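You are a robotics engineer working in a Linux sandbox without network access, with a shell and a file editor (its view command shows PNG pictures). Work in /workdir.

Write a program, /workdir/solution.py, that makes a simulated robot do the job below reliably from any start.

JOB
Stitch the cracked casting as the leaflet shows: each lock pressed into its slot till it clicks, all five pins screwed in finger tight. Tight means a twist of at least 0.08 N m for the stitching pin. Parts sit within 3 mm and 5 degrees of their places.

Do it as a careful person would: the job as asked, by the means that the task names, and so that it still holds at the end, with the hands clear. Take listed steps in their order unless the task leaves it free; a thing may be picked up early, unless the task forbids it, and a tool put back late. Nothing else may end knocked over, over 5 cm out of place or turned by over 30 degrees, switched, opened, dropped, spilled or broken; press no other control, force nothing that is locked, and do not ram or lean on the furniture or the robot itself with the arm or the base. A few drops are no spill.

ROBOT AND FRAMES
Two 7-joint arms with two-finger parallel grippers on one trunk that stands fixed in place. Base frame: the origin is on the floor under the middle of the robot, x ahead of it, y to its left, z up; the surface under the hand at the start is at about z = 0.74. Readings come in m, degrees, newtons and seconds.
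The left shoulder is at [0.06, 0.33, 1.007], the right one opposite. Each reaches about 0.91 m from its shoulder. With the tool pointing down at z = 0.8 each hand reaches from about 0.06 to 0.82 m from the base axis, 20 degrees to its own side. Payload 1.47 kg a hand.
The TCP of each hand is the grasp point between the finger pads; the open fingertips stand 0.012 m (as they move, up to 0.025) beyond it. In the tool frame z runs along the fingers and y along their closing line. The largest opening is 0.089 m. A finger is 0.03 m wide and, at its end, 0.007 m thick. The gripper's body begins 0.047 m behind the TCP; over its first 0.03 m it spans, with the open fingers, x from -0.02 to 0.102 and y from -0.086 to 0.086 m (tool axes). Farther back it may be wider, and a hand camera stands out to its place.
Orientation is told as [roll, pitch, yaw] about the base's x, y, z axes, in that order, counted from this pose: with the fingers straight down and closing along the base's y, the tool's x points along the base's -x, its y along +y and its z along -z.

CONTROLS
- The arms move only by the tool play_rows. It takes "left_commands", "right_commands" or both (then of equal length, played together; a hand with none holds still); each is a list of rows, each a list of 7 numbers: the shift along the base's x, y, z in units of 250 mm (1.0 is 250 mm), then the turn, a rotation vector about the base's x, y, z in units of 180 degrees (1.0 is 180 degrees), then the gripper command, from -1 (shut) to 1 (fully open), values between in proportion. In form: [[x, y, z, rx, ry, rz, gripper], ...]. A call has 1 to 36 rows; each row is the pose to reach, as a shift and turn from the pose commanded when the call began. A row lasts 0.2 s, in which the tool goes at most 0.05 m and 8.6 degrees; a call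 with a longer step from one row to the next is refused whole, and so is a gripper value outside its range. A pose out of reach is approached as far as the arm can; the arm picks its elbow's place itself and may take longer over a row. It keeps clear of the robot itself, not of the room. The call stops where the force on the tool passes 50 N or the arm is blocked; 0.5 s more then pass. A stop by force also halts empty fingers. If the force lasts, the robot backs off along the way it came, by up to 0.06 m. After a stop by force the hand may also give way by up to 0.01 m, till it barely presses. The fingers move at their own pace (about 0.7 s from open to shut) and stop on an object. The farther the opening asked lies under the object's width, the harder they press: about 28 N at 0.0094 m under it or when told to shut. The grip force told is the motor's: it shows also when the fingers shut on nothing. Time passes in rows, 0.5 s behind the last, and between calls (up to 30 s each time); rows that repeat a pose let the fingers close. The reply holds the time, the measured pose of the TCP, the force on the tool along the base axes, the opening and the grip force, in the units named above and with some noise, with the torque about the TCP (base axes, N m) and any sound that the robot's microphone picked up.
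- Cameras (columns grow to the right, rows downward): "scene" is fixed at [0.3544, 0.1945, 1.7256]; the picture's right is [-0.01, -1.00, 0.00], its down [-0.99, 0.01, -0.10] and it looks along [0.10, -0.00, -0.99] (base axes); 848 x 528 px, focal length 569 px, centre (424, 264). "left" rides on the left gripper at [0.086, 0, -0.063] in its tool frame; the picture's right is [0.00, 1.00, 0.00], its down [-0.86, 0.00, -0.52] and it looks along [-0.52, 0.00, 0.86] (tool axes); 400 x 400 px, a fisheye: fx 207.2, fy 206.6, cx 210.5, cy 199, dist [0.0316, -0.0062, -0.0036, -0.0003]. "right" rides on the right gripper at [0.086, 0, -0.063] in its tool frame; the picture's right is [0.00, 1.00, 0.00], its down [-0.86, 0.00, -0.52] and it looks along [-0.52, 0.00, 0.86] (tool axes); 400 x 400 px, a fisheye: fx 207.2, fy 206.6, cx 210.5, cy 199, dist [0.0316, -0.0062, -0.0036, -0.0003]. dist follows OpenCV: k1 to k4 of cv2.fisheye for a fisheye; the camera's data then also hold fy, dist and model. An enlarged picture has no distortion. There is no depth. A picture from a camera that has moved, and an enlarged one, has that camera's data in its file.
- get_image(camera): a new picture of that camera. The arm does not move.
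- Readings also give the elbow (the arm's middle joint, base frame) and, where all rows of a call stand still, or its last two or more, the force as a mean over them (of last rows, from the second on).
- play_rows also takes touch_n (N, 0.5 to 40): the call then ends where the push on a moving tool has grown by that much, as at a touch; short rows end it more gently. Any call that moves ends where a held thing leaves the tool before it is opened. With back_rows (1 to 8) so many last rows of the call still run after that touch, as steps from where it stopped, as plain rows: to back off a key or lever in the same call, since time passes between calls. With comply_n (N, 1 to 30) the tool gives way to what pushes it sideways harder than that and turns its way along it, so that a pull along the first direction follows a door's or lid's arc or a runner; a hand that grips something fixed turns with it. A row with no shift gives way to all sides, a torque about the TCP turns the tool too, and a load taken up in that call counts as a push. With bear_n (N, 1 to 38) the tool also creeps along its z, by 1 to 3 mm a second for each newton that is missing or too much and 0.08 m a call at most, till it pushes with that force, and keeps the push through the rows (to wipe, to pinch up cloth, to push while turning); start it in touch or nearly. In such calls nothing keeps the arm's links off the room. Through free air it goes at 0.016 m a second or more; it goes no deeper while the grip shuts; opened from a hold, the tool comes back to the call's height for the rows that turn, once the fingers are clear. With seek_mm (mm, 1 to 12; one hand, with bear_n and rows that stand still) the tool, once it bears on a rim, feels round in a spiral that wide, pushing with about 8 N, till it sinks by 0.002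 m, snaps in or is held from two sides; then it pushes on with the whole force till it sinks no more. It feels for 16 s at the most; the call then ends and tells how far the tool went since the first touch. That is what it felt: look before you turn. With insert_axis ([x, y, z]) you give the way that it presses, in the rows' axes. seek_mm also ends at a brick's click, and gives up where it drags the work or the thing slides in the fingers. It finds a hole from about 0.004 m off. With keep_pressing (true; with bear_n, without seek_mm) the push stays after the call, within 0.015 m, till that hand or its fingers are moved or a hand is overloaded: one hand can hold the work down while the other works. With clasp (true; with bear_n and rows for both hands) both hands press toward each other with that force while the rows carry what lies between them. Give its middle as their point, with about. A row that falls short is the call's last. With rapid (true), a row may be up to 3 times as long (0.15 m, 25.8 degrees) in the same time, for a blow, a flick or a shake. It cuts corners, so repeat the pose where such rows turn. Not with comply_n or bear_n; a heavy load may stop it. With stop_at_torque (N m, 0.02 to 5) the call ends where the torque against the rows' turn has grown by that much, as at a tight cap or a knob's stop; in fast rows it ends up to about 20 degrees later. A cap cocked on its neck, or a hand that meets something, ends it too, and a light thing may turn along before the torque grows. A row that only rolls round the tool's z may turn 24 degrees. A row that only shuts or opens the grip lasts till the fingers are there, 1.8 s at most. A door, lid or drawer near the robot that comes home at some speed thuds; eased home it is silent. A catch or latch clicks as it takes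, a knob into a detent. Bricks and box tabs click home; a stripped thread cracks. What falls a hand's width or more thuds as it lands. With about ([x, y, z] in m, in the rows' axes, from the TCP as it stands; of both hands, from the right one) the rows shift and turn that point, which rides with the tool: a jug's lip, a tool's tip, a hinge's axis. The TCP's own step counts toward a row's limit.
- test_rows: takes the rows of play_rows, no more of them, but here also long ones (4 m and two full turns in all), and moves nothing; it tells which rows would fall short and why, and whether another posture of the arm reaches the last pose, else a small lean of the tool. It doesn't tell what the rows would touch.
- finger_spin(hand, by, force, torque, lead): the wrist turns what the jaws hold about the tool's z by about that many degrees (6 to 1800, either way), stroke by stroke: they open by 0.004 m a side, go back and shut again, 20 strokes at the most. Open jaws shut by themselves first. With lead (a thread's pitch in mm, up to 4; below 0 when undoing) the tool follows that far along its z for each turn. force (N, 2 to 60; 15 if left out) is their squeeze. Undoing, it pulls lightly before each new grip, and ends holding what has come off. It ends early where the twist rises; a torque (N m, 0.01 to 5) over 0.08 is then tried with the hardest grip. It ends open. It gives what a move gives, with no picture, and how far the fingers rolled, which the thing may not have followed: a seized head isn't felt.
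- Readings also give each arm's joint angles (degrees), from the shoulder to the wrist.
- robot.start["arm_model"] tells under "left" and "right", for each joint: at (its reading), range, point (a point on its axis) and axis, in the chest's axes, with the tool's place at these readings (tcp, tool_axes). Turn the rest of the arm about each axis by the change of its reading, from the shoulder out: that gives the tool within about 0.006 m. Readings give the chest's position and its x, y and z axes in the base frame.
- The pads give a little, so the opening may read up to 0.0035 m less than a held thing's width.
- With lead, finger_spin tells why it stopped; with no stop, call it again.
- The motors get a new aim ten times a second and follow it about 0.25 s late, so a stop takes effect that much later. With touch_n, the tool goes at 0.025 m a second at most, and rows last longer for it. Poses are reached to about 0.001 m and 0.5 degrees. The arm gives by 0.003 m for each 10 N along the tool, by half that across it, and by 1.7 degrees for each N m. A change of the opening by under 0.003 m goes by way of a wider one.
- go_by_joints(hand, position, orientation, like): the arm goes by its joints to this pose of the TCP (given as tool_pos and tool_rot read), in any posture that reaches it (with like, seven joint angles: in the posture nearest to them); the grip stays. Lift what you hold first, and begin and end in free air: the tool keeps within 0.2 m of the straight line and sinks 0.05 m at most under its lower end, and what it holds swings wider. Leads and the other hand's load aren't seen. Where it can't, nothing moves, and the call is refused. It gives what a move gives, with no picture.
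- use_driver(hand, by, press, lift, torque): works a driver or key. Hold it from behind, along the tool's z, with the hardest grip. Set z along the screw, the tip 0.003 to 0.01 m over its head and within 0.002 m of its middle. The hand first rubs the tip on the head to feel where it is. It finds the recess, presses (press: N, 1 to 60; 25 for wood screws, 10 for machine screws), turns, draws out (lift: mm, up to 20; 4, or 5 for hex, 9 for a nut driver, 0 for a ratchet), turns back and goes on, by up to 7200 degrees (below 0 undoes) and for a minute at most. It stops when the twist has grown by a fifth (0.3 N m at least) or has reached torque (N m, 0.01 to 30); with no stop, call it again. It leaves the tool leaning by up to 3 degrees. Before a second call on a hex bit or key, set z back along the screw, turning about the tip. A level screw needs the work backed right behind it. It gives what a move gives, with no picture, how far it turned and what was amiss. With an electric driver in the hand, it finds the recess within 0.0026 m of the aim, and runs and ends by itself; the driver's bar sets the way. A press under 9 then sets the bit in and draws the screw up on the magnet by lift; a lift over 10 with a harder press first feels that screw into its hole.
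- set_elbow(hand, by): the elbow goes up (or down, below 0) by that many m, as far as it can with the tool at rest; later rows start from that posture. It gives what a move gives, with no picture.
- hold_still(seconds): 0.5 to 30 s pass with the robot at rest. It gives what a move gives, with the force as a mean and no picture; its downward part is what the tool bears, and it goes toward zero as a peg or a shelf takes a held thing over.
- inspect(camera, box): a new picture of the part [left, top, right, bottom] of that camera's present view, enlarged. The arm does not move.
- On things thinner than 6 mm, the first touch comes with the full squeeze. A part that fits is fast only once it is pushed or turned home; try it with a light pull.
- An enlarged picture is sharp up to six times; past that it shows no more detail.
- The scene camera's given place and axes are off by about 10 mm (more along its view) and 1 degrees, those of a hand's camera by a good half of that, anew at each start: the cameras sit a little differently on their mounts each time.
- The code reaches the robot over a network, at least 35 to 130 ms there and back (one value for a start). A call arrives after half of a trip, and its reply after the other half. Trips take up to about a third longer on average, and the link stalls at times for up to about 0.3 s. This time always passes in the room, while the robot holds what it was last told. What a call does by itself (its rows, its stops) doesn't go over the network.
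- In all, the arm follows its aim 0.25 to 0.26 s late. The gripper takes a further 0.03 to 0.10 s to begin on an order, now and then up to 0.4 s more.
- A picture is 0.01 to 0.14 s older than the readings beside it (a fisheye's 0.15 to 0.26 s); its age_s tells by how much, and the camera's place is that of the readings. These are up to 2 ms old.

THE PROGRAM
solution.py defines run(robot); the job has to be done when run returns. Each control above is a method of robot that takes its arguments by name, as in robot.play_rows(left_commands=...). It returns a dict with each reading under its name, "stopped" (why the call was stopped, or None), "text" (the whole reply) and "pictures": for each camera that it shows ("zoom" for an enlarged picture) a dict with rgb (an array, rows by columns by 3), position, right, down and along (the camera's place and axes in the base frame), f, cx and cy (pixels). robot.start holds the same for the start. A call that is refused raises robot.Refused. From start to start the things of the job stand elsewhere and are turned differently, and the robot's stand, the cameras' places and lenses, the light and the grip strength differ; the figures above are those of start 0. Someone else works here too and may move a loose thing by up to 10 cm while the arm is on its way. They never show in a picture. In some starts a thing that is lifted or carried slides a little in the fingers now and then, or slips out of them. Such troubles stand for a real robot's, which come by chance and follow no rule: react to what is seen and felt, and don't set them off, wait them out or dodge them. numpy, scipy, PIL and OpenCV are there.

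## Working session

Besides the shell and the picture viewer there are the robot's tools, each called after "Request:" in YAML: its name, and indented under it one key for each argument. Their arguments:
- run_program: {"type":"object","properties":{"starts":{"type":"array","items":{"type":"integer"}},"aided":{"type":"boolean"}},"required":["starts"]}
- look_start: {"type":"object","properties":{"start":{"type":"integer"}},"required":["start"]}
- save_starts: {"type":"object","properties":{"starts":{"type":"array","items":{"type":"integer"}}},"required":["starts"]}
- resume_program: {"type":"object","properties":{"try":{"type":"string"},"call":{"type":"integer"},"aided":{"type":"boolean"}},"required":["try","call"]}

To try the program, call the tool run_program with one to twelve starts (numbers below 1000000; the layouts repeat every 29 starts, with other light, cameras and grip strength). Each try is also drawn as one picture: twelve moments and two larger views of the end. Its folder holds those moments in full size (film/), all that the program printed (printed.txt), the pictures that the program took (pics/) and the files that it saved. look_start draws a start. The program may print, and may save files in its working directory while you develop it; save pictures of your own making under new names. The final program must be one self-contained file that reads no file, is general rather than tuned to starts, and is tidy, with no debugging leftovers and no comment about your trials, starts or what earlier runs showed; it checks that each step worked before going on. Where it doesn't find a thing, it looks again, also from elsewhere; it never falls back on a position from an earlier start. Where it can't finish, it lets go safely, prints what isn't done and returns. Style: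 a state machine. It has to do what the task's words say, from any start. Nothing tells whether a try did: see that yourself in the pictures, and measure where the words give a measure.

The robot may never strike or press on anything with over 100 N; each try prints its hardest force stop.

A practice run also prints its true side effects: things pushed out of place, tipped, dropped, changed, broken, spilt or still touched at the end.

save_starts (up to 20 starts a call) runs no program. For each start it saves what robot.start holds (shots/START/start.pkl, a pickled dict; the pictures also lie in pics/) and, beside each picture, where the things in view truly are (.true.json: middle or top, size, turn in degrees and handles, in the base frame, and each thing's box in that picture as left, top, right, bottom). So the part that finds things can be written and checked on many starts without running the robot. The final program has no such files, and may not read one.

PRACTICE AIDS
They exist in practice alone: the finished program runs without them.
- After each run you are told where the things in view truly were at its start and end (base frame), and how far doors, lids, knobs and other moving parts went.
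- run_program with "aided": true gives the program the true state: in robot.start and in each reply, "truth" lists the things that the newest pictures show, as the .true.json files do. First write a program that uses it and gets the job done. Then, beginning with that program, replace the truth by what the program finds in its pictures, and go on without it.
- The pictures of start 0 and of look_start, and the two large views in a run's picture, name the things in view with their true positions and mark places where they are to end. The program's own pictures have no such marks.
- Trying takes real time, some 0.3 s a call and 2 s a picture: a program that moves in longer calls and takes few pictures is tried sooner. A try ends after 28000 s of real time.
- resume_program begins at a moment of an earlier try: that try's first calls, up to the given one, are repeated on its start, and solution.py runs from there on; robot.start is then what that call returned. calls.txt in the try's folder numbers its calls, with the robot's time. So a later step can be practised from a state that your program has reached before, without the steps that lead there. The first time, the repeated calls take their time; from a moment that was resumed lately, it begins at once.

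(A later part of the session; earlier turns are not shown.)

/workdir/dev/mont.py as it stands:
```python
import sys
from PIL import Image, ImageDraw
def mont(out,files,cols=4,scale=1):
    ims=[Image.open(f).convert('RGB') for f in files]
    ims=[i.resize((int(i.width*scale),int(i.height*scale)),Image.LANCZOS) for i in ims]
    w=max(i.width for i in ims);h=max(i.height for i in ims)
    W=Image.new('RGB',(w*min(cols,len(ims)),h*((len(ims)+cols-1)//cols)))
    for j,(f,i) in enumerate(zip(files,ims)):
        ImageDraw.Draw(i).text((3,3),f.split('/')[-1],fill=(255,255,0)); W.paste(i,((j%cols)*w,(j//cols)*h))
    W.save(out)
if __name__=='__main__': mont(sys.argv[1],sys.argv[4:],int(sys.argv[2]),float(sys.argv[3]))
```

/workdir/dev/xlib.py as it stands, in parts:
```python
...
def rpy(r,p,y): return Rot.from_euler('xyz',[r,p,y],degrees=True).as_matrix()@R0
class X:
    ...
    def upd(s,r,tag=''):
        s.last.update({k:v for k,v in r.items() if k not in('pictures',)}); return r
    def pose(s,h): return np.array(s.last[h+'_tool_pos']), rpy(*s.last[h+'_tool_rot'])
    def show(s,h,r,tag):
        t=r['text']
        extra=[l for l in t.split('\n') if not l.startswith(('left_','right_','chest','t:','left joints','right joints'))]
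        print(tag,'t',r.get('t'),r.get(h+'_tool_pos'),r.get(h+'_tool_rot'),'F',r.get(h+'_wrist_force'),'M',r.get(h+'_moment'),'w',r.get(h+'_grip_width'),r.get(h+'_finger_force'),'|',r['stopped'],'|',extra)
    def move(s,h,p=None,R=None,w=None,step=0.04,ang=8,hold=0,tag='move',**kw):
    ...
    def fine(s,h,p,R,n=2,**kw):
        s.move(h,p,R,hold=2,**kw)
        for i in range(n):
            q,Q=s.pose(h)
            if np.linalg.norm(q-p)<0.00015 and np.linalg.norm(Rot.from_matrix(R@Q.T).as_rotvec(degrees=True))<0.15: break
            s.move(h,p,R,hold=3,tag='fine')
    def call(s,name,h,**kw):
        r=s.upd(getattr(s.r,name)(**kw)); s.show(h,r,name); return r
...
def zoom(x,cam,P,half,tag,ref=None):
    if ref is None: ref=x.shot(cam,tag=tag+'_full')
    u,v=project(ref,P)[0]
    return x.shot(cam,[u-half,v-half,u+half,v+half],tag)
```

```bash
cd /workdir/runs/005_start0; cut -c1-150 printed.txt | head -36;  python3 ../../dev/mont.py ../../v/a.png 3 1.3 s001*.png s003*.png s005*.png s007*.png s009*.png s011*.png
```

```text
move t 3.2 [0.4017, -0.3517, 1.0497] [0.0, 0.0, 0.0] F [-0.3, -1.2, 0.9] M [0.0, 0.05, 0.03] w 0.089 0.1 | None | []
move t 5.3 [0.4397, 0.4992, 0.85] [-0.2, 0.1, -29.8] F [-0.1, -0.5, -0.4] M [-0.01, 0.01, -0.01] w 0.0 19.1 | None | []
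hold_still t 6.5 [0.4399, 0.4993, 0.8503] [-0.1, 0.0, -29.8] F [0.7, 0.0, -0.2] M [-0.04, -0.01, 0.01] w 0.0 19.2 | None | []
hold_still t 7.6 [0.4399, 0.4993, 0.8503] [-0.2, 0.0, -29.8] F [0.5, 0.7, 0.2] M [-0.03, -0.03, 0.03] w 0.0 19.4 | None | []
hold_still t 8.7 [0.4399, 0.4993, 0.8503] [-0.2, 0.0, -29.8] F [-0.2, 1.1, 0.5] M [0.02, -0.04, 0.04] w 0.0 19.2 | None | []
hold_still t 9.8 [0.4399, 0.4993, 0.8503] [-0.2, 0.0, -29.8] F [0.3, 0.3, 0.2] M [0.02, 0.03, 0.01] w 0.0 19.2 | None | []
move t 11.2 [0.44, 0.4991, 0.7814] [-0.2, 0.0, -29.8] F [0.5, 0.2, 0.3] M [-0.02, 0.0, 0.02] w 0.0 19.6 | None | []
touch t 15.3 [0.4401, 0.5006, 0.7645] [-0.2, 0.0, -29.7] F [0.3, 0.4, 0.2] M [-0.02, 0.01, 0.0] w 0.0 19.3 | stopped in row 17 (left hand): the force 
hold_still t 16.4 [0.44, 0.5005, 0.7645] [-0.2, 0.0, -29.8] F [-0.2, -0.7, 0.8] M [-0.01, 0.03, -0.04] w 0.0 19.2 | None | []
move t 17.6 [0.4393, 0.5004, 0.7794] [0.0, 0.0, -29.8] F [-0.3, 0.5, 0.1] M [0.02, 0.01, 0.02] w 0.0121 0.1 | None | []
touch t 21.6 [0.4405, 0.4999, 0.7652] [0.0, 0.0, -29.8] F [0.3, 0.3, 0.5] M [-0.06, 0.01, -0.03] w 0.0121 0.0 | stopped in row 17 (left hand): the for
hold_still t 22.7 [0.4405, 0.5, 0.7652] [0.0, 0.0, -29.8] F [0.5, 0.6, -0.2] M [-0.01, 0.0, 0.02] w 0.0121 0.0 | None | []
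move t 23.9 [0.4403, 0.5, 0.7793] [0.0, 0.0, -29.8] F [0.1, 0.1, 0.2] M [-0.04, 0.02, -0.03] w 0.0299 0.1 | None | []
touch t 28.1 [0.4398, 0.5, 0.765] [0.0, 0.0, -29.8] F [0.0, -0.4, -0.2] M [0.02, -0.01, -0.02] w 0.0299 0.0 | stopped in row 18 (left hand): the force
hold_still t 29.2 [0.4397, 0.5001, 0.765] [0.0, 0.0, -29.8] F [0.3, 0.4, 0.1] M [-0.05, 0.0, 0.01] w 0.0299 0.1 | None | []
move t 30.4 [0.4412, 0.4986, 0.7803] [0.0, 0.0, -29.8] F [0.5, 0.1, -0.2] M [0.01, 0.01, 0.01] w 0.0599 0.1 | None | []
touch t 35.3 [0.4395, 0.5007, 0.7611] [0.0, 0.0, -29.8] F [0.5, -0.2, 1.0] M [0.02, 0.0, 0.01] w 0.0599 0.2 | stopped in row 21 (left hand): the force
hold_still t 36.4 [0.4395, 0.5007, 0.7611] [0.0, 0.0, -29.8] F [0.9, 0.0, 0.4] M [0.02, -0.02, 0.02] w 0.0599 0.1 | None | []
move t 37.6 [0.4408, 0.4997, 0.8512] [0.0, 0.0, -29.8] F [0.2, -0.2, 0.7] M [0.02, -0.01, -0.01] w 0.0299 0.0 | None | []
move t 39.6 [0.6224, 0.454, 0.7976] [0.2, 0.1, -48.1] F [0.3, -0.4, 0.2] M [0.0, 0.03, 0.01] w 0.0299 0.0 | None | []
fine t 41.0 [0.6199, 0.4536, 0.7994] [-0.2, -0.3, -48.1] F [-0.2, 0.5, 0.2] M [-0.02, 0.0, 0.02] w 0.0299 0.0 | None | []
fine t 42.4 [0.6209, 0.4543, 0.8005] [0.1, 0.1, -48.1] F [-0.7, -0.8, -1.0] M [-0.05, 0.02, -0.02] w 0.0299 0.1 | None | []
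move t 43.6 [0.6206, 0.4531, 0.7716] [0.1, 0.1, -48.0] F [-0.7, -0.2, -0.1] M [-0.01, 0.01, 0.0] w 0.0299 0.0 | None | []
fine t 45.0 [0.6205, 0.4544, 0.7729] [0.1, 0.1, -48.1] F [-0.4, 0.1, -0.2] M [-0.02, 0.01, 0.0] w 0.0299 0.1 | None | []
fine t 46.5 [0.6205, 0.4545, 0.7728] [-0.2, -0.3, -47.6] F [0.0, -0.1, 0.0] M [0.01, 0.0, -0.01] w 0.0299 0.0 | None | []
close t 47.7 [0.6204, 0.4545, 0.7728] [-0.3, -0.3, -47.6] F [0.4, -0.1, -0.3] M [0.01, -0.02, -0.02] w 0.0099 27.7 | None | []
move t 49.4 [0.6213, 0.4546, 0.8401] [0.1, 0.1, -48.1] F [0.1, 0.3, -0.4] M [0.01, 0.02, -0.01] w 0.0099 28.2 | None | []
move t 52.3 [0.5779, 0.2321, 0.8217] [0.1, 0.1, -0.2] F [-0.7, 0.5, 0.1] M [0.01, 0.01, 0.02] w 0.0099 27.5 | None | []
fine t 53.7 [0.5782, 0.2334, 0.8197] [0.0, 0.1, 0.3] F [-0.7, -0.2, -1.2] M [0.0, 0.02, 0.0] w 0.0099 27.8 | None | []
fine t 55.1 [0.5781, 0.2334, 0.8205] [0.0, 0.1, -0.2] F [0.0, 1.1, -0.5] M [0.02, -0.01, -0.01] w 0.0099 28.4 | None | []
move t 56.3 [0.577, 0.2332, 0.802] [0.0, -0.3, -0.2] F [0.7, 0.6, -0.6] M [0.02, -0.03, -0.03] w 0.0099 28.1 | None | []
fine t 57.7 [0.5781, 0.2325, 0.8032] [0.0, 0.2, 0.3] F [-0.4, 0.1, -1.0] M [-0.04, 0.01, 0.04] w 0.0099 28.0 | None | []
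fine t 59.1 [0.5782, 0.2336, 0.803] [0.0, -0.3, -0.2] F [-0.5, 0.7, -0.5] M [0.02, -0.01, -0.04] w 0.0099 28.0 | None | []
touch t 60.8 [0.579, 0.2335, 0.8017] [0.0, -0.2, -0.3] F [-0.6, 0.1, -0.2] M [-0.01, 0.0, -0.05] w 0.0099 27.3 | stopped in row 3 (left hand): the for
hold_still t 61.9 [0.5792, 0.2336, 0.8019] [0.0, -0.3, -0.2] F [-0.4, -0.5, -1.0] M [-0.04, 0.01, -0.01] w 0.0099 27.9 | None | []
bear8 t 64.8 [0.5784, 0.2332, 0.7996] [0.0, -0.4, -0.1] F [-4.3, -0.2, 4.8] M [0.05, -0.07, 0.0] w 0.0099 27.8 | None | []
```

View /workdir/v/a.png

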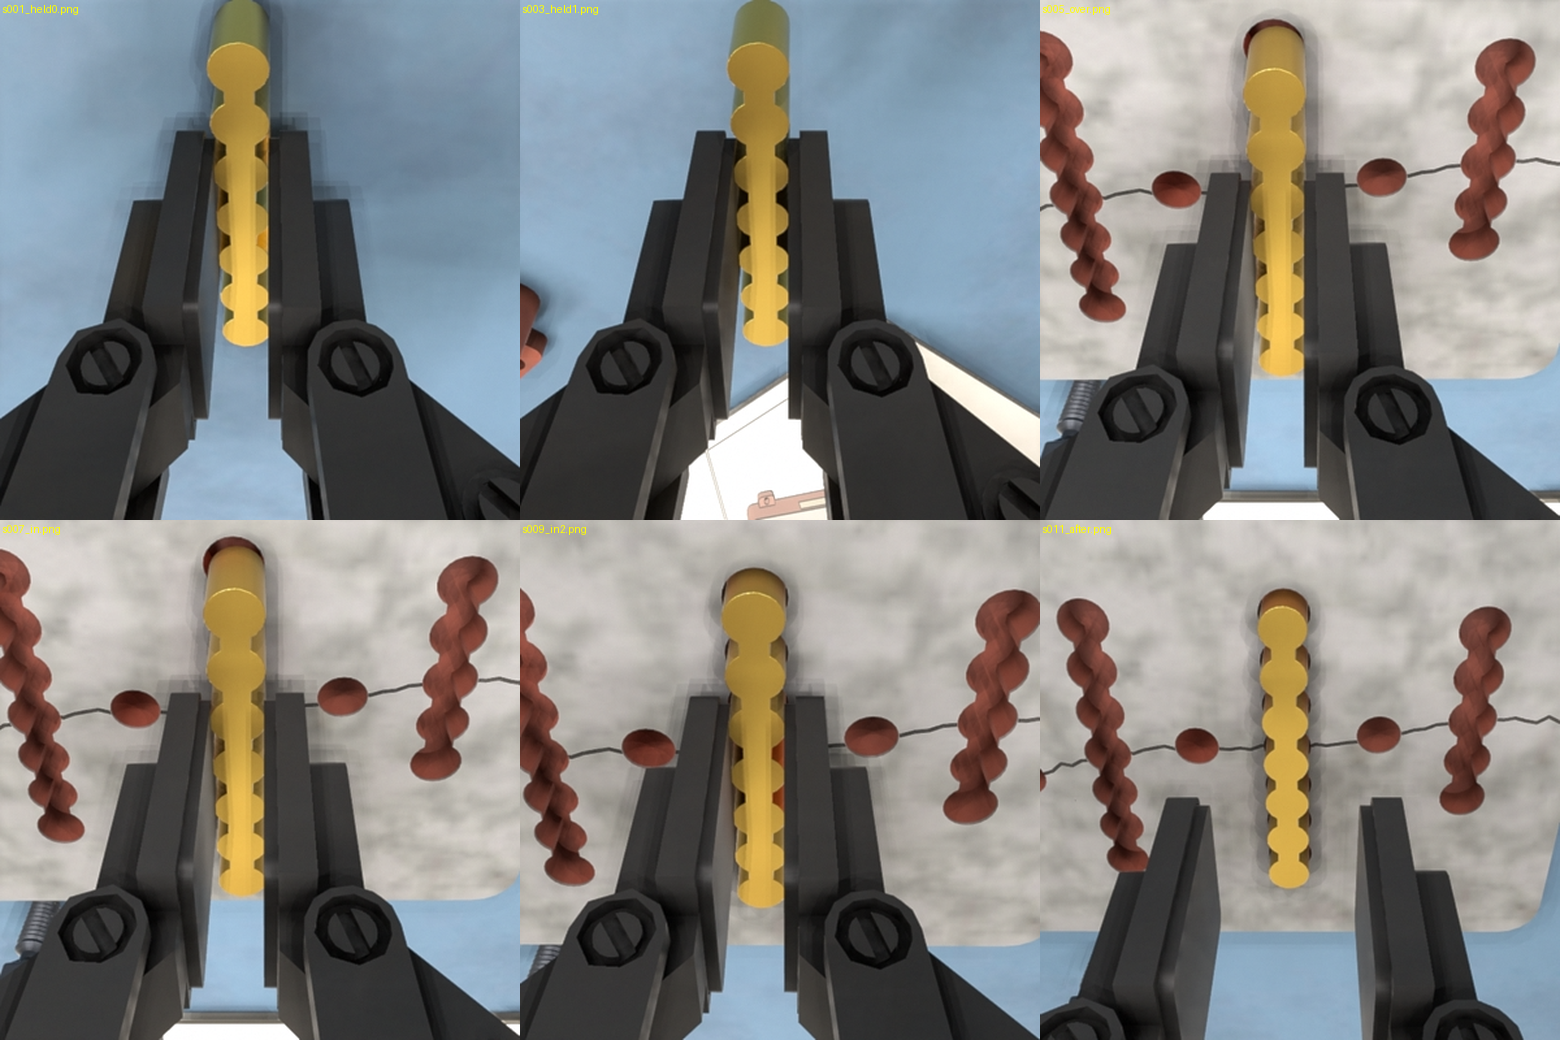

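```bash
cd /workdir/dev; python3 - <<'EOF'
s=open('xlib.py').read()
s=s.replace("'|',r['stopped'],'|',extra)","'|',[e[:200] if not e.startswith('stopped in row') else e[:70] for e in extra])")
open('xlib.py','w').write(s)
EOF
cat > e3.py <<'EOF'
def tr(x,name,near):
    t=x.last['truth']
    t=min([q for q in t if name in q['name']],key=lambda q:np.linalg.norm(np.array(q['centre'][:2])-near[:2]))
    print('   TRUE',t['centre'],t['yaw'],t['tilt'],t['foot_top_z']); return t
def run(robot):
    x=X(robot); h='left'
    x.move('right',[0.40,-0.35,1.05],rpy(0,0,0))
    jobs=[([0.621,0.454],-48,[0.578,0.233],0),([0.416,0.403],-93,[0.580,0.191],1),([0.442,0.308],-96,[0.571,0.275],2)]
    for p,yaw,s,var in jobs:
        print('=== variant',var)
        R=rpy(0,0,yaw)
        x.move(h,[*p,0.83],R,w=0.03)
        x.fine(h,np.array([*p,0.7755]),R,n=1)
        x.move(h,w=0,tag='close')
        x.move(h,[*p,0.84],R)
        R=rpy(0,0,0)
        x.move(h,np.array([*s,0.83]),R)
        x.fine(h,np.array([*s,0.804]),R,n=1)
        if var==0:
            for f in (4,6,8,10,12,14): r=x.move(h,hold=8,bear_n=f,tag=f'bear{f}')
        elif var==1:
            x.move(h,[*s,0.785],R,step=0.0006,touch_n=20,tag='touch')
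        else:
            x.move(h,[*s,0.785],R,step=0.0006,touch_n=5,tag='touch')
        x.move(h,w=0.025,tag='open')
        x.move(h,[*s,0.83],R)
        x.upd(robot.get_image(camera=h)); tr(x,'lock',np.array(s))
        zoom(x,h,[*s,0.77],50,'after')
        x.move(h,[*s,0.803],R,w=0,hold=3)
        x.move(h,[*s,0.79],R,step=0.0004,touch_n=3,tag='touch')
        for f in (5,10,20,30): r=x.move(h,hold=6,bear_n=f,tag=f'bear{f}')
        x.move(h,[*s,0.83],R,w=0.025)
        x.upd(robot.get_image(camera=h)); tr(x,'lock',np.array(s))
        zoom(x,h,[*s,0.77],50,'after2')
    print('=== pin')
    p=[0.411,0.111]; R=rpy(0,0,9-60); s=[0.578,0.212]
    x.move(h,[*p,0.85],R,w=0.035)
    x.fine(h,np.array([*p,0.79]),R,n=1)
    x.move(h,w=0,tag='close')
    x.move(h,[*p,0.85],R)
    zoom(x,h,x.pose(h)[0]-[0,0,0.025],60,'heldpin')
    R=rpy(0,0,-90)
    x.move(h,np.array([*s,0.85]),R)
    x.fine(h,np.array([*s,0.82]),R,n=1)
    zoom(x,h,x.pose(h)[0]-[0,0,0.035],60,'overpin')
    x.move(h,[*s,0.795],R,step=0.0007,touch_n=4,tag='touch')
    zoom(x,h,x.pose(h)[0]-[0,0,0.035],60,'inpin')
    x.upd(robot.get_image(camera=h)); tr(x,'stitching pin',np.array(s))
    r=x.move(h,hold=6,bear_n=6,tag=f'bear')
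    for k in range(4):
        x.call('finger_spin',h,hand=h,by=360,lead=1.5)
        x.upd(robot.get_image(camera=h)); tr(x,'stitching pin',np.array(s))
        zoom(x,h,x.pose(h)[0]-[0,0,0.035],60,'spun')
EOF
cat xlib.py e3.py > ../solution.py
```

```text
(no output)
```

Request:
run_program:
  starts: [0]
  aided: true

```text
start 0: the program ran to its end; ended at 243 s after 111 calls; force stops 0; side effects: none; picture: runs/006_start0/film.png
truly, at the start (base frame, m): medium stitching lock middle [0.514, 0.322, 0.748], turned -88.0 degrees; long stitching lock middle [0.621, 0.454, 0.748], turned 42.0 degrees; long stitching lock middle [0.416, 0.403, 0.748], turned 177.0 degrees; medium stitching lock middle [0.442, 0.308, 0.748], turned 174.0 degrees; short stitching lock middle [0.461, 0.22, 0.748], turned 82.0 degrees; short stitching lock middle [0.513, 0.424, 0.748], turned -175.0 degrees; stitching pin middle [0.626, -0.007, 0.759], turned -161.0 degrees; stitching pin middle [0.44, -0.104, 0.759], turned 104.0 degrees; stitching pin middle [0.481, 0.036, 0.759], turned -62.0 degrees; stitching pin middle [0.677, 0.169, 0.759], turned 10.0 degrees; stitching pin middle [0.411, 0.111, 0.759], turned 9.0 degrees; pin rack middle [0.592, -0.065, 0.749], turned -90.0 degrees; cracked casting middle [0.582, 0.17, 0.753], turned -90.0 degrees; brass wire wheel middle [0.427, -0.247, 0.747], turned -56.0 degrees; brass wire wheel middle [0.532, -0.247, 0.747], turned -39.0 degrees; red nylon wheel middle [0.427, -0.341, 0.747], turned -22.0 degrees
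truly, at the end (base frame, m): medium stitching lock middle [0.514, 0.322, 0.748], turned -88.0 degrees; long stitching lock middle [0.578, 0.233, 0.765], turned 90.0 degrees; long stitching lock middle [0.58, 0.191, 0.765], turned -90.0 degrees; medium stitching lock middle [0.571, 0.275, 0.765], turned -90.0 degrees; short stitching lock middle [0.461, 0.22, 0.748], turned 82.0 degrees; short stitching lock middle [0.513, 0.424, 0.748], turned -175.0 degrees; stitching pin middle [0.626, -0.007, 0.759], turned -161.0 degrees; stitching pin middle [0.44, -0.104, 0.759], turned 104.0 degrees; stitching pin middle [0.481, 0.036, 0.759], turned -62.0 degrees; stitching pin middle [0.677, 0.169, 0.759], turned 10.0 degrees; stitching pin middle [0.578, 0.212, 0.774], turned -31.0 degrees; cracked casting middle [0.582, 0.17, 0.753], turned -90.0 degrees; leaflet middle [0.836, 0.17, 0.873], turned -90.0 degrees; pin rack middle [0.592, -0.065, 0.749], turned -90.0 degrees; red nylon wheel middle [0.427, -0.341, 0.747], turned -22.0 degrees; steel wire wheel middle [0.427, -0.435, 0.747], turned -73.0 degrees
.0] F [-10.0, 1.3, 19.3] M [0.0, 0.24, -0.06] w 0.0 22.2 | []
bear30 t 124.9 [0.5719, 0.2756, 0.7973] [0.0, 0.1, 0.0] F [-14.3, 0.3, 30.7] M [0.01, 0.34, -0.07] w 0.0 21.8 | []
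move t 126.2 [0.5706, 0.2756, 0.8156] [0.0, 0.1, 0.0] F [-0.6, 0.1, -0.1] M [-0.01, 0.02, -0.02] w 0.0247 0.0 | []
   TRUE [0.571, 0.275, 0.765] -90.0 0 [0.757, 0.773]
=== pin
move t 128.9 [0.4136, 0.1101, 0.8509] [0.3, -0.1, -51.2] F [-0.5, -0.2, -0.2] M [0.0, 0.03, 0.0] w 0.0346 0.1 | []
move t 130.3 [0.4105, 0.1116, 0.7873] [-0.1, 0.1, -51.1] F [0.2, -0.3, -0.5] M [0.01, -0.03, 0.03] w 0.0346 0.0 | []
fine t 131.8 [0.4101, 0.1105, 0.7912] [-0.1, 0.1, -51.1] F [0.2, -0.4, -0.1] M [-0.02, 0.01, 0.01] w 0.0346 0.1 | []
close t 133.0 [0.4102, 0.1105, 0.7912] [-0.1, 0.1, -50.6] F [-0.2, -0.2, -0.2] M [0.04, 0.03, 0.0] w 0.0151 28.0 | []
move t 134.0 [0.4102, 0.1135, 0.8519] [-0.1, -0.3, -51.1] F [0.0, -0.3, -0.6] M [0.0, -0.04, 0.0] w 0.0151 27.6 | []
move t 136.2 [0.5784, 0.2111, 0.8486] [0.0, 0.2, -90.2] F [-0.9, -0.1, -0.4] M [-0.02, -0.05, 0.04] w 0.0151 27.8 | []
move t 137.4 [0.5768, 0.2119, 0.8213] [0.1, -0.2, -89.7] F [-0.4, -0.2, -0.1] M [0.02, -0.02, 0.0] w 0.0151 27.4 | []
fine t 138.9 [0.5775, 0.2108, 0.8194] [0.1, -0.2, -90.2] F [0.5, -0.4, -0.6] M [0.04, -0.02, 0.01] w 0.0151 28.0 | []
touch t 141.8 [0.5783, 0.2112, 0.8159] [0.1, 0.0, -90.2] F [0.0, 1.3, -0.1] M [0.02, -0.05, -0.04] w 0.0148 27.6 | ['stopped in row 9 (left hand): the force on the tool changed by as much']
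   TRUE [0.578, 0.211, 0.784] -31.0 1 [0.765, 0.804]
bear t 144.3 [0.5783, 0.2118, 0.8119] [-0.1, 0.1, -90.1] F [-3.7, 2.6, 7.5] M [0.05, 0.1, -0.03] w 0.0148 27.8 | []
finger_spin t 162.4 [0.5779, 0.2112, 0.8102] [0.0, -0.2, 89.9] F [-0.3, -0.2, -0.1] M [0.01, 0.01, 0.01] w 0.0227 0.1 | ['fingers rolled: 360.0', 'strokes: 3']
   TRUE [0.578, 0.212, 0.779] -30.0 0 [0.759, 0.798]
finger_spin t 189.2 [0.5781, 0.2119, 0.809] [0.1, -0.4, 89.7] F [0.0, 0.1, 0.7] M [0.02, -0.01, -0.03] w 0.0227 0.2 | ['fingers rolled: 360.0', 'strokes: 4']
   TRUE [0.578, 0.212, 0.777] -30.0 0 [0.758, 0.797]
finger_spin t 215.4 [0.5777, 0.2119, 0.8078] [-0.4, -0.5, 89.5] F [-0.2, -1.0, 0.2] M [-0.01, 0.0, 0.04] w 0.0227 0.0 | ['fingers rolled: 360.0', 'strokes: 4']
   TRUE [0.578, 0.212, 0.776] -30.0 0 [0.756, 0.795]
finger_spin t 242.5 [0.5779, 0.2115, 0.8063] [-0.5, -0.5, 89.2] F [0.1, 1.2, 0.5] M [0.01, 0.02, -0.01] w 0.0227 0.1 | ['fingers rolled: 360.0', 'strokes: 4']
   TRUE [0.578, 0.212, 0.774] -31.0 0 [0.755, 0.794]
```

```bash
cd /workdir; grep -v -E '^(fine|move) ' runs/006_start0/printed.txt | sed -E 's/ M \[[^]]*\]//' | cut -c1-330; grep -E '^(fine|move) .*heard' runs/006_start0/printed.txt
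```

```text
=== variant 0
close t 10.9 [0.6206, 0.4542, 0.7751] [-0.2, 0.1, -47.9] F [-0.8, 0.4, -0.9] w 0.0101 28.0 | []
bear4 t 20.5 [0.5784, 0.2328, 0.7979] [-0.1, 0.0, 0.1] F [-0.3, 0.3, -0.3] w 0.0101 28.0 | []
bear6 t 22.9 [0.578, 0.2332, 0.7923] [-0.2, 0.0, 0.1] F [-3.8, 1.1, 4.3] w 0.0101 28.3 | ['heard: snap']
bear8 t 25.3 [0.578, 0.2331, 0.7923] [-0.1, 0.1, 0.2] F [-5.8, 1.4, 8.0] w 0.0101 27.6 | []
bear10 t 27.7 [0.578, 0.2331, 0.7923] [-0.1, 0.1, 0.2] F [-6.9, 2.9, 9.2] w 0.0101 27.7 | []
bear12 t 30.1 [0.578, 0.2331, 0.7923] [-0.1, 0.1, 0.2] F [-7.4, 1.6, 12.2] w 0.0101 27.9 | []
bear14 t 32.5 [0.578, 0.2331, 0.7923] [-0.1, 0.2, 0.2] F [-8.7, 2.5, 14.4] w 0.0101 28.0 | []
open t 34.4 [0.578, 0.2331, 0.7923] [-0.1, 0.2, 0.2] F [-0.5, -1.1, -0.2] w 0.0253 0.0 | []
   TRUE [0.578, 0.233, 0.765] 90.0 0 [0.757, 0.773]
touch t 40.4 [0.5791, 0.2329, 0.7975] [0.2, 0.2, 0.3] F [-0.8, 0.4, 0.8] w 0.0 20.9 | ['stopped in row 13 (left hand): the force on the tool changed by as muc']
bear5 t 42.4 [0.5792, 0.2329, 0.7974] [0.1, 0.1, 0.3] F [-2.8, 0.0, 5.5] w 0.0 22.1 | []
bear10 t 44.4 [0.5792, 0.2327, 0.7974] [0.1, 0.1, 0.3] F [-5.1, 0.9, 11.0] w 0.0 21.8 | []
bear20 t 46.4 [0.5792, 0.2327, 0.7974] [-0.1, 0.1, 0.1] F [-9.9, 0.4, 21.1] w 0.0 22.1 | []
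bear30 t 48.5 [0.5792, 0.2328, 0.7974] [-0.2, 0.1, 0.2] F [-14.5, 2.2, 29.0] w 0.0 22.2 | []
   TRUE [0.578, 0.233, 0.765] 90.0 0 [0.757, 0.773]
=== variant 1
close t 56.9 [0.4155, 0.4039, 0.7753] [-0.2, 0.3, -92.9] F [-0.2, 0.5, -0.6] w 0.0101 28.3 | []
touch t 71.2 [0.5793, 0.191, 0.7922] [0.0, 0.2, 0.1] F [-7.4, 1.2, 14.1] w 0.0101 27.5 | ['heard: snap']
open t 72.6 [0.5792, 0.191, 0.7922] [0.1, 0.2, 0.1] F [-0.5, 0.4, 0.6] w 0.0251 0.1 | []
   TRUE [0.58, 0.191, 0.765] -90.0 0 [0.757, 0.773]
touch t 79.8 [0.5802, 0.1902, 0.7974] [0.1, 0.2, -0.3] F [-0.2, 1.3, 0.8] w 0.0 22.1 | ['stopped in row 18 (left hand): the force on the tool changed by as muc']
bear5 t 81.8 [0.5802, 0.1903, 0.7973] [0.0, 0.1, -0.3] F [-3.0, -1.0, 5.2] w 0.0 21.8 | []
bear10 t 83.8 [0.5802, 0.1902, 0.7973] [0.0, 0.1, -0.3] F [-5.3, 0.7, 10.8] w 0.0 22.1 | []
bear20 t 85.8 [0.5802, 0.1902, 0.7973] [0.0, 0.1, -0.2] F [-10.5, 1.2, 19.7] w 0.0 21.6 | []
bear30 t 87.8 [0.5802, 0.1903, 0.7973] [-0.1, 0.1, -0.2] F [-14.6, 1.0, 30.3] w 0.0 21.8 | []
   TRUE [0.58, 0.191, 0.765] -90.0 0 [0.757, 0.773]
=== variant 2
close t 96.8 [0.442, 0.3079, 0.7752] [0.0, 0.0, -95.9] F [0.1, -0.7, -0.9] w 0.0101 27.7 | []
touch t 108.6 [0.571, 0.2754, 0.7931] [-0.1, -0.1, 0.1] F [-0.7, -0.7, 1.1] w 0.0101 28.2 | ['stopped in row 22 (left hand): the force on the tool changed by as muc']
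open t 109.6 [0.571, 0.2755, 0.793] [-0.1, -0.1, 0.1] F [0.2, -1.0, -0.2] w 0.0253 0.0 | []
   TRUE [0.571, 0.275, 0.766] -90.0 0 [0.758, 0.774]
touch t 116.9 [0.5726, 0.2753, 0.7981] [0.3, 0.1, 0.0] F [-0.6, -0.5, -0.2] w 0.0 20.8 | ['heard: snap', 'stopped in row 19 (left hand): the force on the tool changed by as muc']
bear5 t 118.9 [0.5718, 0.2757, 0.7974] [0.3, 0.0, 0.1] F [-3.5, 1.1, 6.0] w 0.0 21.1 | []
bear10 t 120.9 [0.5718, 0.2757, 0.7973] [0.2, 0.1, 0.1] F [-6.1, 0.3, 11.1] w 0.0 21.5 | []
bear20 t 122.9 [0.5719, 0.2756, 0.7973] [0.2, 0.1, 0.0] F [-10.0, 1.3, 19.3] w 0.0 22.2 | []
bear30 t 124.9 [0.5719, 0.2756, 0.7973] [0.0, 0.1, 0.0] F [-14.3, 0.3, 30.7] w 0.0 21.8 | []
   TRUE [0.571, 0.275, 0.765] -90.0 0 [0.757, 0.773]
=== pin
close t 133.0 [0.4102, 0.1105, 0.7912] [-0.1, 0.1, -50.6] F [-0.2, -0.2, -0.2] w 0.0151 28.0 | []
touch t 141.8 [0.5783, 0.2112, 0.8159] [0.1, 0.0, -90.2] F [0.0, 1.3, -0.1] w 0.0148 27.6 | ['stopped in row 9 (left hand): the force on the tool changed by as much']
   TRUE [0.578, 0.211, 0.784] -31.0 1 [0.765, 0.804]
bear t 144.3 [0.5783, 0.2118, 0.8119] [-0.1, 0.1, -90.1] F [-3.7, 2.6, 7.5] w 0.0148 27.8 | []
finger_spin t 162.4 [0.5779, 0.2112, 0.8102] [0.0, -0.2, 89.9] F [-0.3, -0.2, -0.1] w 0.0227 0.1 | ['fingers rolled: 360.0', 'strokes: 3']
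   TRUE [0.578, 0.212, 0.779] -30.0 0 [0.759, 0.798]
finger_spin t 189.2 [0.5781, 0.2119, 0.809] [0.1, -0.4, 89.7] F [0.0, 0.1, 0.7] w 0.0227 0.2 | ['fingers rolled: 360.0', 'strokes: 4']
   TRUE [0.578, 0.212, 0.777] -30.0 0 [0.758, 0.797]
finger_spin t 215.4 [0.5777, 0.2119, 0.8078] [-0.4, -0.5, 89.5] F [-0.2, -1.0, 0.2] w 0.0227 0.0 | ['fingers rolled: 360.0', 'strokes: 4']
   TRUE [0.578, 0.212, 0.776] -30.0 0 [0.756, 0.795]
finger_spin t 242.5 [0.5779, 0.2115, 0.8063] [-0.5, -0.5, 89.2] F [0.1, 1.2, 0.5] w 0.0227 0.1 | ['fingers rolled: 360.0', 'strokes: 4']
   TRUE [0.578, 0.212, 0.774] -31.0 0 [0.755, 0.794]
```

```bash
cd /workdir/runs/006_start0; tail -3 calls.txt; python3 ../../dev/mont.py ../../v/a.png 4 1 s003*.png s011*.png s013*.png s015*.png s017*.png s019*.png s025*.png s024*.png; cd ../../dev; cat > e4.py <<'EOF'
def tr(x,name,near):
    t=x.last['truth']
    t=min([q for q in t if name in q['name']],key=lambda q:np.linalg.norm(np.array(q['centre'][:2])-near[:2]))
    print('   TRUE',t['centre'],t['yaw'],t['tilt'],t['foot_top_z']); return t
def run(robot):
    print(robot.start.keys())
    robot.start.update(robot.hold_still(seconds=0.5))
    x=X(robot); h='left'; s=[0.578,0.212]
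    for k in range(3):
        r=x.call('finger_spin',h,hand=h,by=1800,lead=1.5,torque=0.12)
        x.upd(robot.get_image(camera=h)); tr(x,'stitching pin',np.array(s))
        zoom(x,h,x.pose(h)[0]-[0,0,0.035],60,'spun')
        print(r['text'][-400:], [k for k in r if not k.startswith(('left','right'))])
        if r['fingers rolled']<1700: break
    r=x.call('finger_spin',h,hand=h,by=90,lead=1.5,torque=0.12)
    print(r['text'][-400:])
    r=x.call('finger_spin',h,hand=h,by=90,lead=1.5,torque=0.2)
    print(r['text'][-400:])
    x.upd(robot.get_image(camera=h)); tr(x,'stitching pin',np.array(s))
EOF
cat xlib.py e4.py > ../solution.py
```

```text
109 242.6 s get_image
110 242.7 s get_image
111 243.0 s inspect
```

View /workdir/v/a.png

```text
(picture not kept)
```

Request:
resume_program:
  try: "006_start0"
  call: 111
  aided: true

```text
start 0: the program ran to its end; ended at 181 s after 8 calls; force stops 0; side effects: none; picture: runs/007_start0/film.png
truly, at the start (base frame, m): medium stitching lock middle [0.514, 0.322, 0.748], turned -88.0 degrees; long stitching lock middle [0.621, 0.454, 0.748], turned 42.0 degrees; long stitching lock middle [0.416, 0.403, 0.748], turned 177.0 degrees; medium stitching lock middle [0.442, 0.308, 0.748], turned 174.0 degrees; short stitching lock middle [0.461, 0.22, 0.748], turned 82.0 degrees; short stitching lock middle [0.513, 0.424, 0.748], turned -175.0 degrees; stitching pin middle [0.626, -0.007, 0.759], turned -161.0 degrees; stitching pin middle [0.44, -0.104, 0.759], turned 104.0 degrees; stitching pin middle [0.481, 0.036, 0.759], turned -62.0 degrees; stitching pin middle [0.677, 0.169, 0.759], turned 10.0 degrees; stitching pin middle [0.411, 0.111, 0.759], turned 9.0 degrees; pin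 rack middle [0.592, -0.065, 0.749], turned -90.0 degrees; cracked casting middle [0.582, 0.17, 0.753], turned -90.0 degrees; brass wire wheel middle [0.427, -0.247, 0.747], turned -56.0 degrees; brass wire wheel middle [0.532, -0.247, 0.747], turned -39.0 degrees; red nylon wheel middle [0.427, -0.341, 0.747], turned -22.0 degrees
truly, at the end (base frame, m): medium stitching lock middle [0.514, 0.322, 0.748], turned -88.0 degrees; long stitching lock middle [0.578, 0.233, 0.765], turned 90.0 degrees; long stitching lock middle [0.58, 0.191, 0.765], turned -90.0 degrees; medium stitching lock middle [0.571, 0.275, 0.765], turned -90.0 degrees; short stitching lock middle [0.461, 0.22, 0.748], turned 82.0 degrees; short stitching lock middle [0.513, 0.424, 0.748], turned -175.0 degrees; stitching pin middle [0.626, -0.007, 0.759], turned -161.0 degrees; stitching pin middle [0.44, -0.104, 0.759], turned 104.0 degrees; stitching pin middle [0.481, 0.036, 0.759], turned -62.0 degrees; stitching pin middle [0.677, 0.169, 0.759], turned 10.0 degrees; stitching pin middle [0.579, 0.224, 0.777], turned 82.0 degrees; cracked casting middle [0.582, 0.17, 0.753], turned -90.0 degrees; leaflet middle [0.836, 0.17, 0.873], turned -90.0 degrees; pin rack middle [0.592, -0.065, 0.749], turned -90.0 degrees; red nylon wheel middle [0.427, -0.341, 0.747], turned -22.0 degrees; steel wire wheel middle [0.427, -0.435, 0.747], turned -73.0 degrees
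dict_keys(['stopped', 'text', 't', 'left_tool_pos', 'left_tool_rot', 'left_wrist_force', 'left_moment', 'left_grip_width', 'left_finger_force', 'left_joint angles', 'left_elbow', 'right_tool_pos', 'right_tool_rot', 'right_wrist_force', 'right_moment', 'right_grip_width', 'right_finger_force', 'right_joint angles', 'right_elbow', 'chest position', 'chest axes', '3.03 times; it has an f, cx and cy of its own', 'truth', 'pictures', 'arm_model'])
finger_spin t 176.5 [0.5778, 0.2069, 0.8123] [0.0, -0.4, 159.7] F [0.8, 0.9, 1.0] M [-0.02, 0.02, -0.03] w 0.0 22.1 | ['fingers rolled: 0.0', 'strokes: 0', 'stopped: the jaws are shut, and hold nothing']
   TRUE [0.579, 0.224, 0.777] 82.0 57 [0.76, 0.793]
_mean force: [0.02, 0.12, 0.16]
right_moment: [0.01, 0.0, 0.01]
right_grip_width: 0.089
right_finger_force: 0.2
right_joint angles: [18.8, -28.2, -17.7, 128.5, -8.4, 78.7, -175.2]
right_elbow: [-0.0254, -0.3774, 1.2884]
chest position: [0.0001, -0.0001, 1.007]
chest axes: [[1.0, 0.0, 0.0], [0.0, 1.0, 0.0], [0.0, 0.0, 1.0]]
fingers rolled: 0.0
strokes: 0
stopped: the jaws are shut, and hold nothing ['stopped', 'text', 't', 'chest position', 'chest axes', 'fingers rolled', 'strokes', 'truth', 'pictures']
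finger_spin t 179.2 [0.5778, 0.2069, 0.8123] [0.0, -0.4, 159.7] F [-0.7, -0.8, 0.8] M [-0.02, 0.0, 0.0] w 0.0 22.5 | ['fingers rolled: 0.0', 'strokes: 0', 'stopped: the jaws are shut, and hold nothing']
an force: [-0.05, -0.04, 0.26]
right_moment: [0.02, -0.02, 0.0]
right_grip_width: 0.089
right_finger_force: 0.2
right_joint angles: [18.8, -28.2, -17.7, 128.5, -8.4, 78.7, -175.2]
right_elbow: [-0.0254, -0.3774, 1.2884]
chest position: [0.0001, -0.0001, 1.007]
chest axes: [[1.0, 0.0, 0.0], [0.0, 1.0, 0.0], [0.0, 0.0, 1.0]]
fingers rolled: 0.0
strokes: 0
stopped: the jaws are shut, and hold nothing
finger_spin t 181.3 [0.5778, 0.2069, 0.8123] [0.0, -0.4, 159.7] F [0.6, -1.0, 0.9] M [0.0, -0.03, 0.02] w 0.0 22.2 | ['fingers rolled: 0.0', 'strokes: 0', 'stopped: the jaws are shut, and hold nothing']
ean force: [-0.14, 0.08, 0.07]
right_moment: [0.01, 0.01, 0.03]
right_grip_width: 0.089
right_finger_force: 0.1
right_joint angles: [18.8, -28.2, -17.7, 128.5, -8.4, 78.7, -175.2]
right_elbow: [-0.0254, -0.3774, 1.2884]
chest position: [0.0001, -0.0001, 1.007]
chest axes: [[1.0, 0.0, 0.0], [0.0, 1.0, 0.0], [0.0, 0.0, 1.0]]
fingers rolled: 0.0
strokes: 0
stopped: the jaws are shut, and hold nothing
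   TRUE [0.579, 0.224, 0.777] 82.0 57 [0.76, 0.793]
```

```bash
cd /workdir; ls runs; cut -c1-420 runs/007*/printed.txt | grep -v -E '^(left|right|chest)'
```

```text
003_start3
004_start0
005_start0
006_start0
007_start0
dict_keys(['stopped', 'text', 't', 'left_tool_pos', 'left_tool_rot', 'left_wrist_force', 'left_moment', 'left_grip_width', 'left_finger_force', 'left_joint angles', 'left_elbow', 'right_tool_pos', 'right_tool_rot', 'right_wrist_force', 'right_moment', 'right_grip_width', 'right_finger_force', 'right_joint angles', 'right_elbow', 'chest position', 'chest axes', '3.03 times; it has an f, cx and cy of its own', 'truth',
finger_spin t 176.5 [0.5778, 0.2069, 0.8123] [0.0, -0.4, 159.7] F [0.8, 0.9, 1.0] M [-0.02, 0.02, -0.03] w 0.0 22.1 | ['fingers rolled: 0.0', 'strokes: 0', 'stopped: the jaws are shut, and hold nothing']
   TRUE [0.579, 0.224, 0.777] 82.0 57 [0.76, 0.793]
_mean force: [0.02, 0.12, 0.16]
fingers rolled: 0.0
strokes: 0
stopped: the jaws are shut, and hold nothing ['stopped', 'text', 't', 'chest position', 'chest axes', 'fingers rolled', 'strokes', 'truth', 'pictures']
finger_spin t 179.2 [0.5778, 0.2069, 0.8123] [0.0, -0.4, 159.7] F [-0.7, -0.8, 0.8] M [-0.02, 0.0, 0.0] w 0.0 22.5 | ['fingers rolled: 0.0', 'strokes: 0', 'stopped: the jaws are shut, and hold nothing']
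an force: [-0.05, -0.04, 0.26]
fingers rolled: 0.0
strokes: 0
stopped: the jaws are shut, and hold nothing
finger_spin t 181.3 [0.5778, 0.2069, 0.8123] [0.0, -0.4, 159.7] F [0.6, -1.0, 0.9] M [0.0, -0.03, 0.02] w 0.0 22.2 | ['fingers rolled: 0.0', 'strokes: 0', 'stopped: the jaws are shut, and hold nothing']
ean force: [-0.14, 0.08, 0.07]
fingers rolled: 0.0
strokes: 0
stopped: the jaws are shut, and hold nothing
   TRUE [0.579, 0.224, 0.777] 82.0 57 [0.76, 0.793]
```

```bash
cd /workdir/runs/007_start0; ls . film pics | head -60; cat calls.txt | tail -22
```

```text
.:
calls.txt
film
film.png
pics
printed.txt
s000_spun_full.pkl
s000_spun_full.png
s001_spun.pkl
s001_spun.png
solution.py

film:
00_0s.png
01_12s.png
02_25s.png
03_40s.png
04_53s.png
05_69s.png
06_93s.png
07_103s.png
08_118s.png
09_132s.png
10_165s.png
11_181s.png

pics:
133_zoom.json
133_zoom.png
137_left.json
137_left.png
138_left.json
138_left.png
139_zoom.json
139_zoom.png
142_left.json
142_left.png
98 165.1 s get_image
99 165.3 s inspect
100 167.5 s finger_spin
101 167.6 s get_image
102 167.7 s get_image
103 168.0 s inspect
104 170.2 s finger_spin
105 170.3 s get_image
106 170.4 s get_image
107 170.6 s inspect
108 172.8 s finger_spin
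109 172.9 s get_image
110 173.0 s get_image
111 173.2 s inspect
112 174.4 s hold_still
113 176.5 s finger_spin
114 176.6 s get_image
115 176.7 s get_image
116 176.9 s inspect
117 179.2 s finger_spin
118 181.3 s finger_spin
119 181.4 s get_image
```

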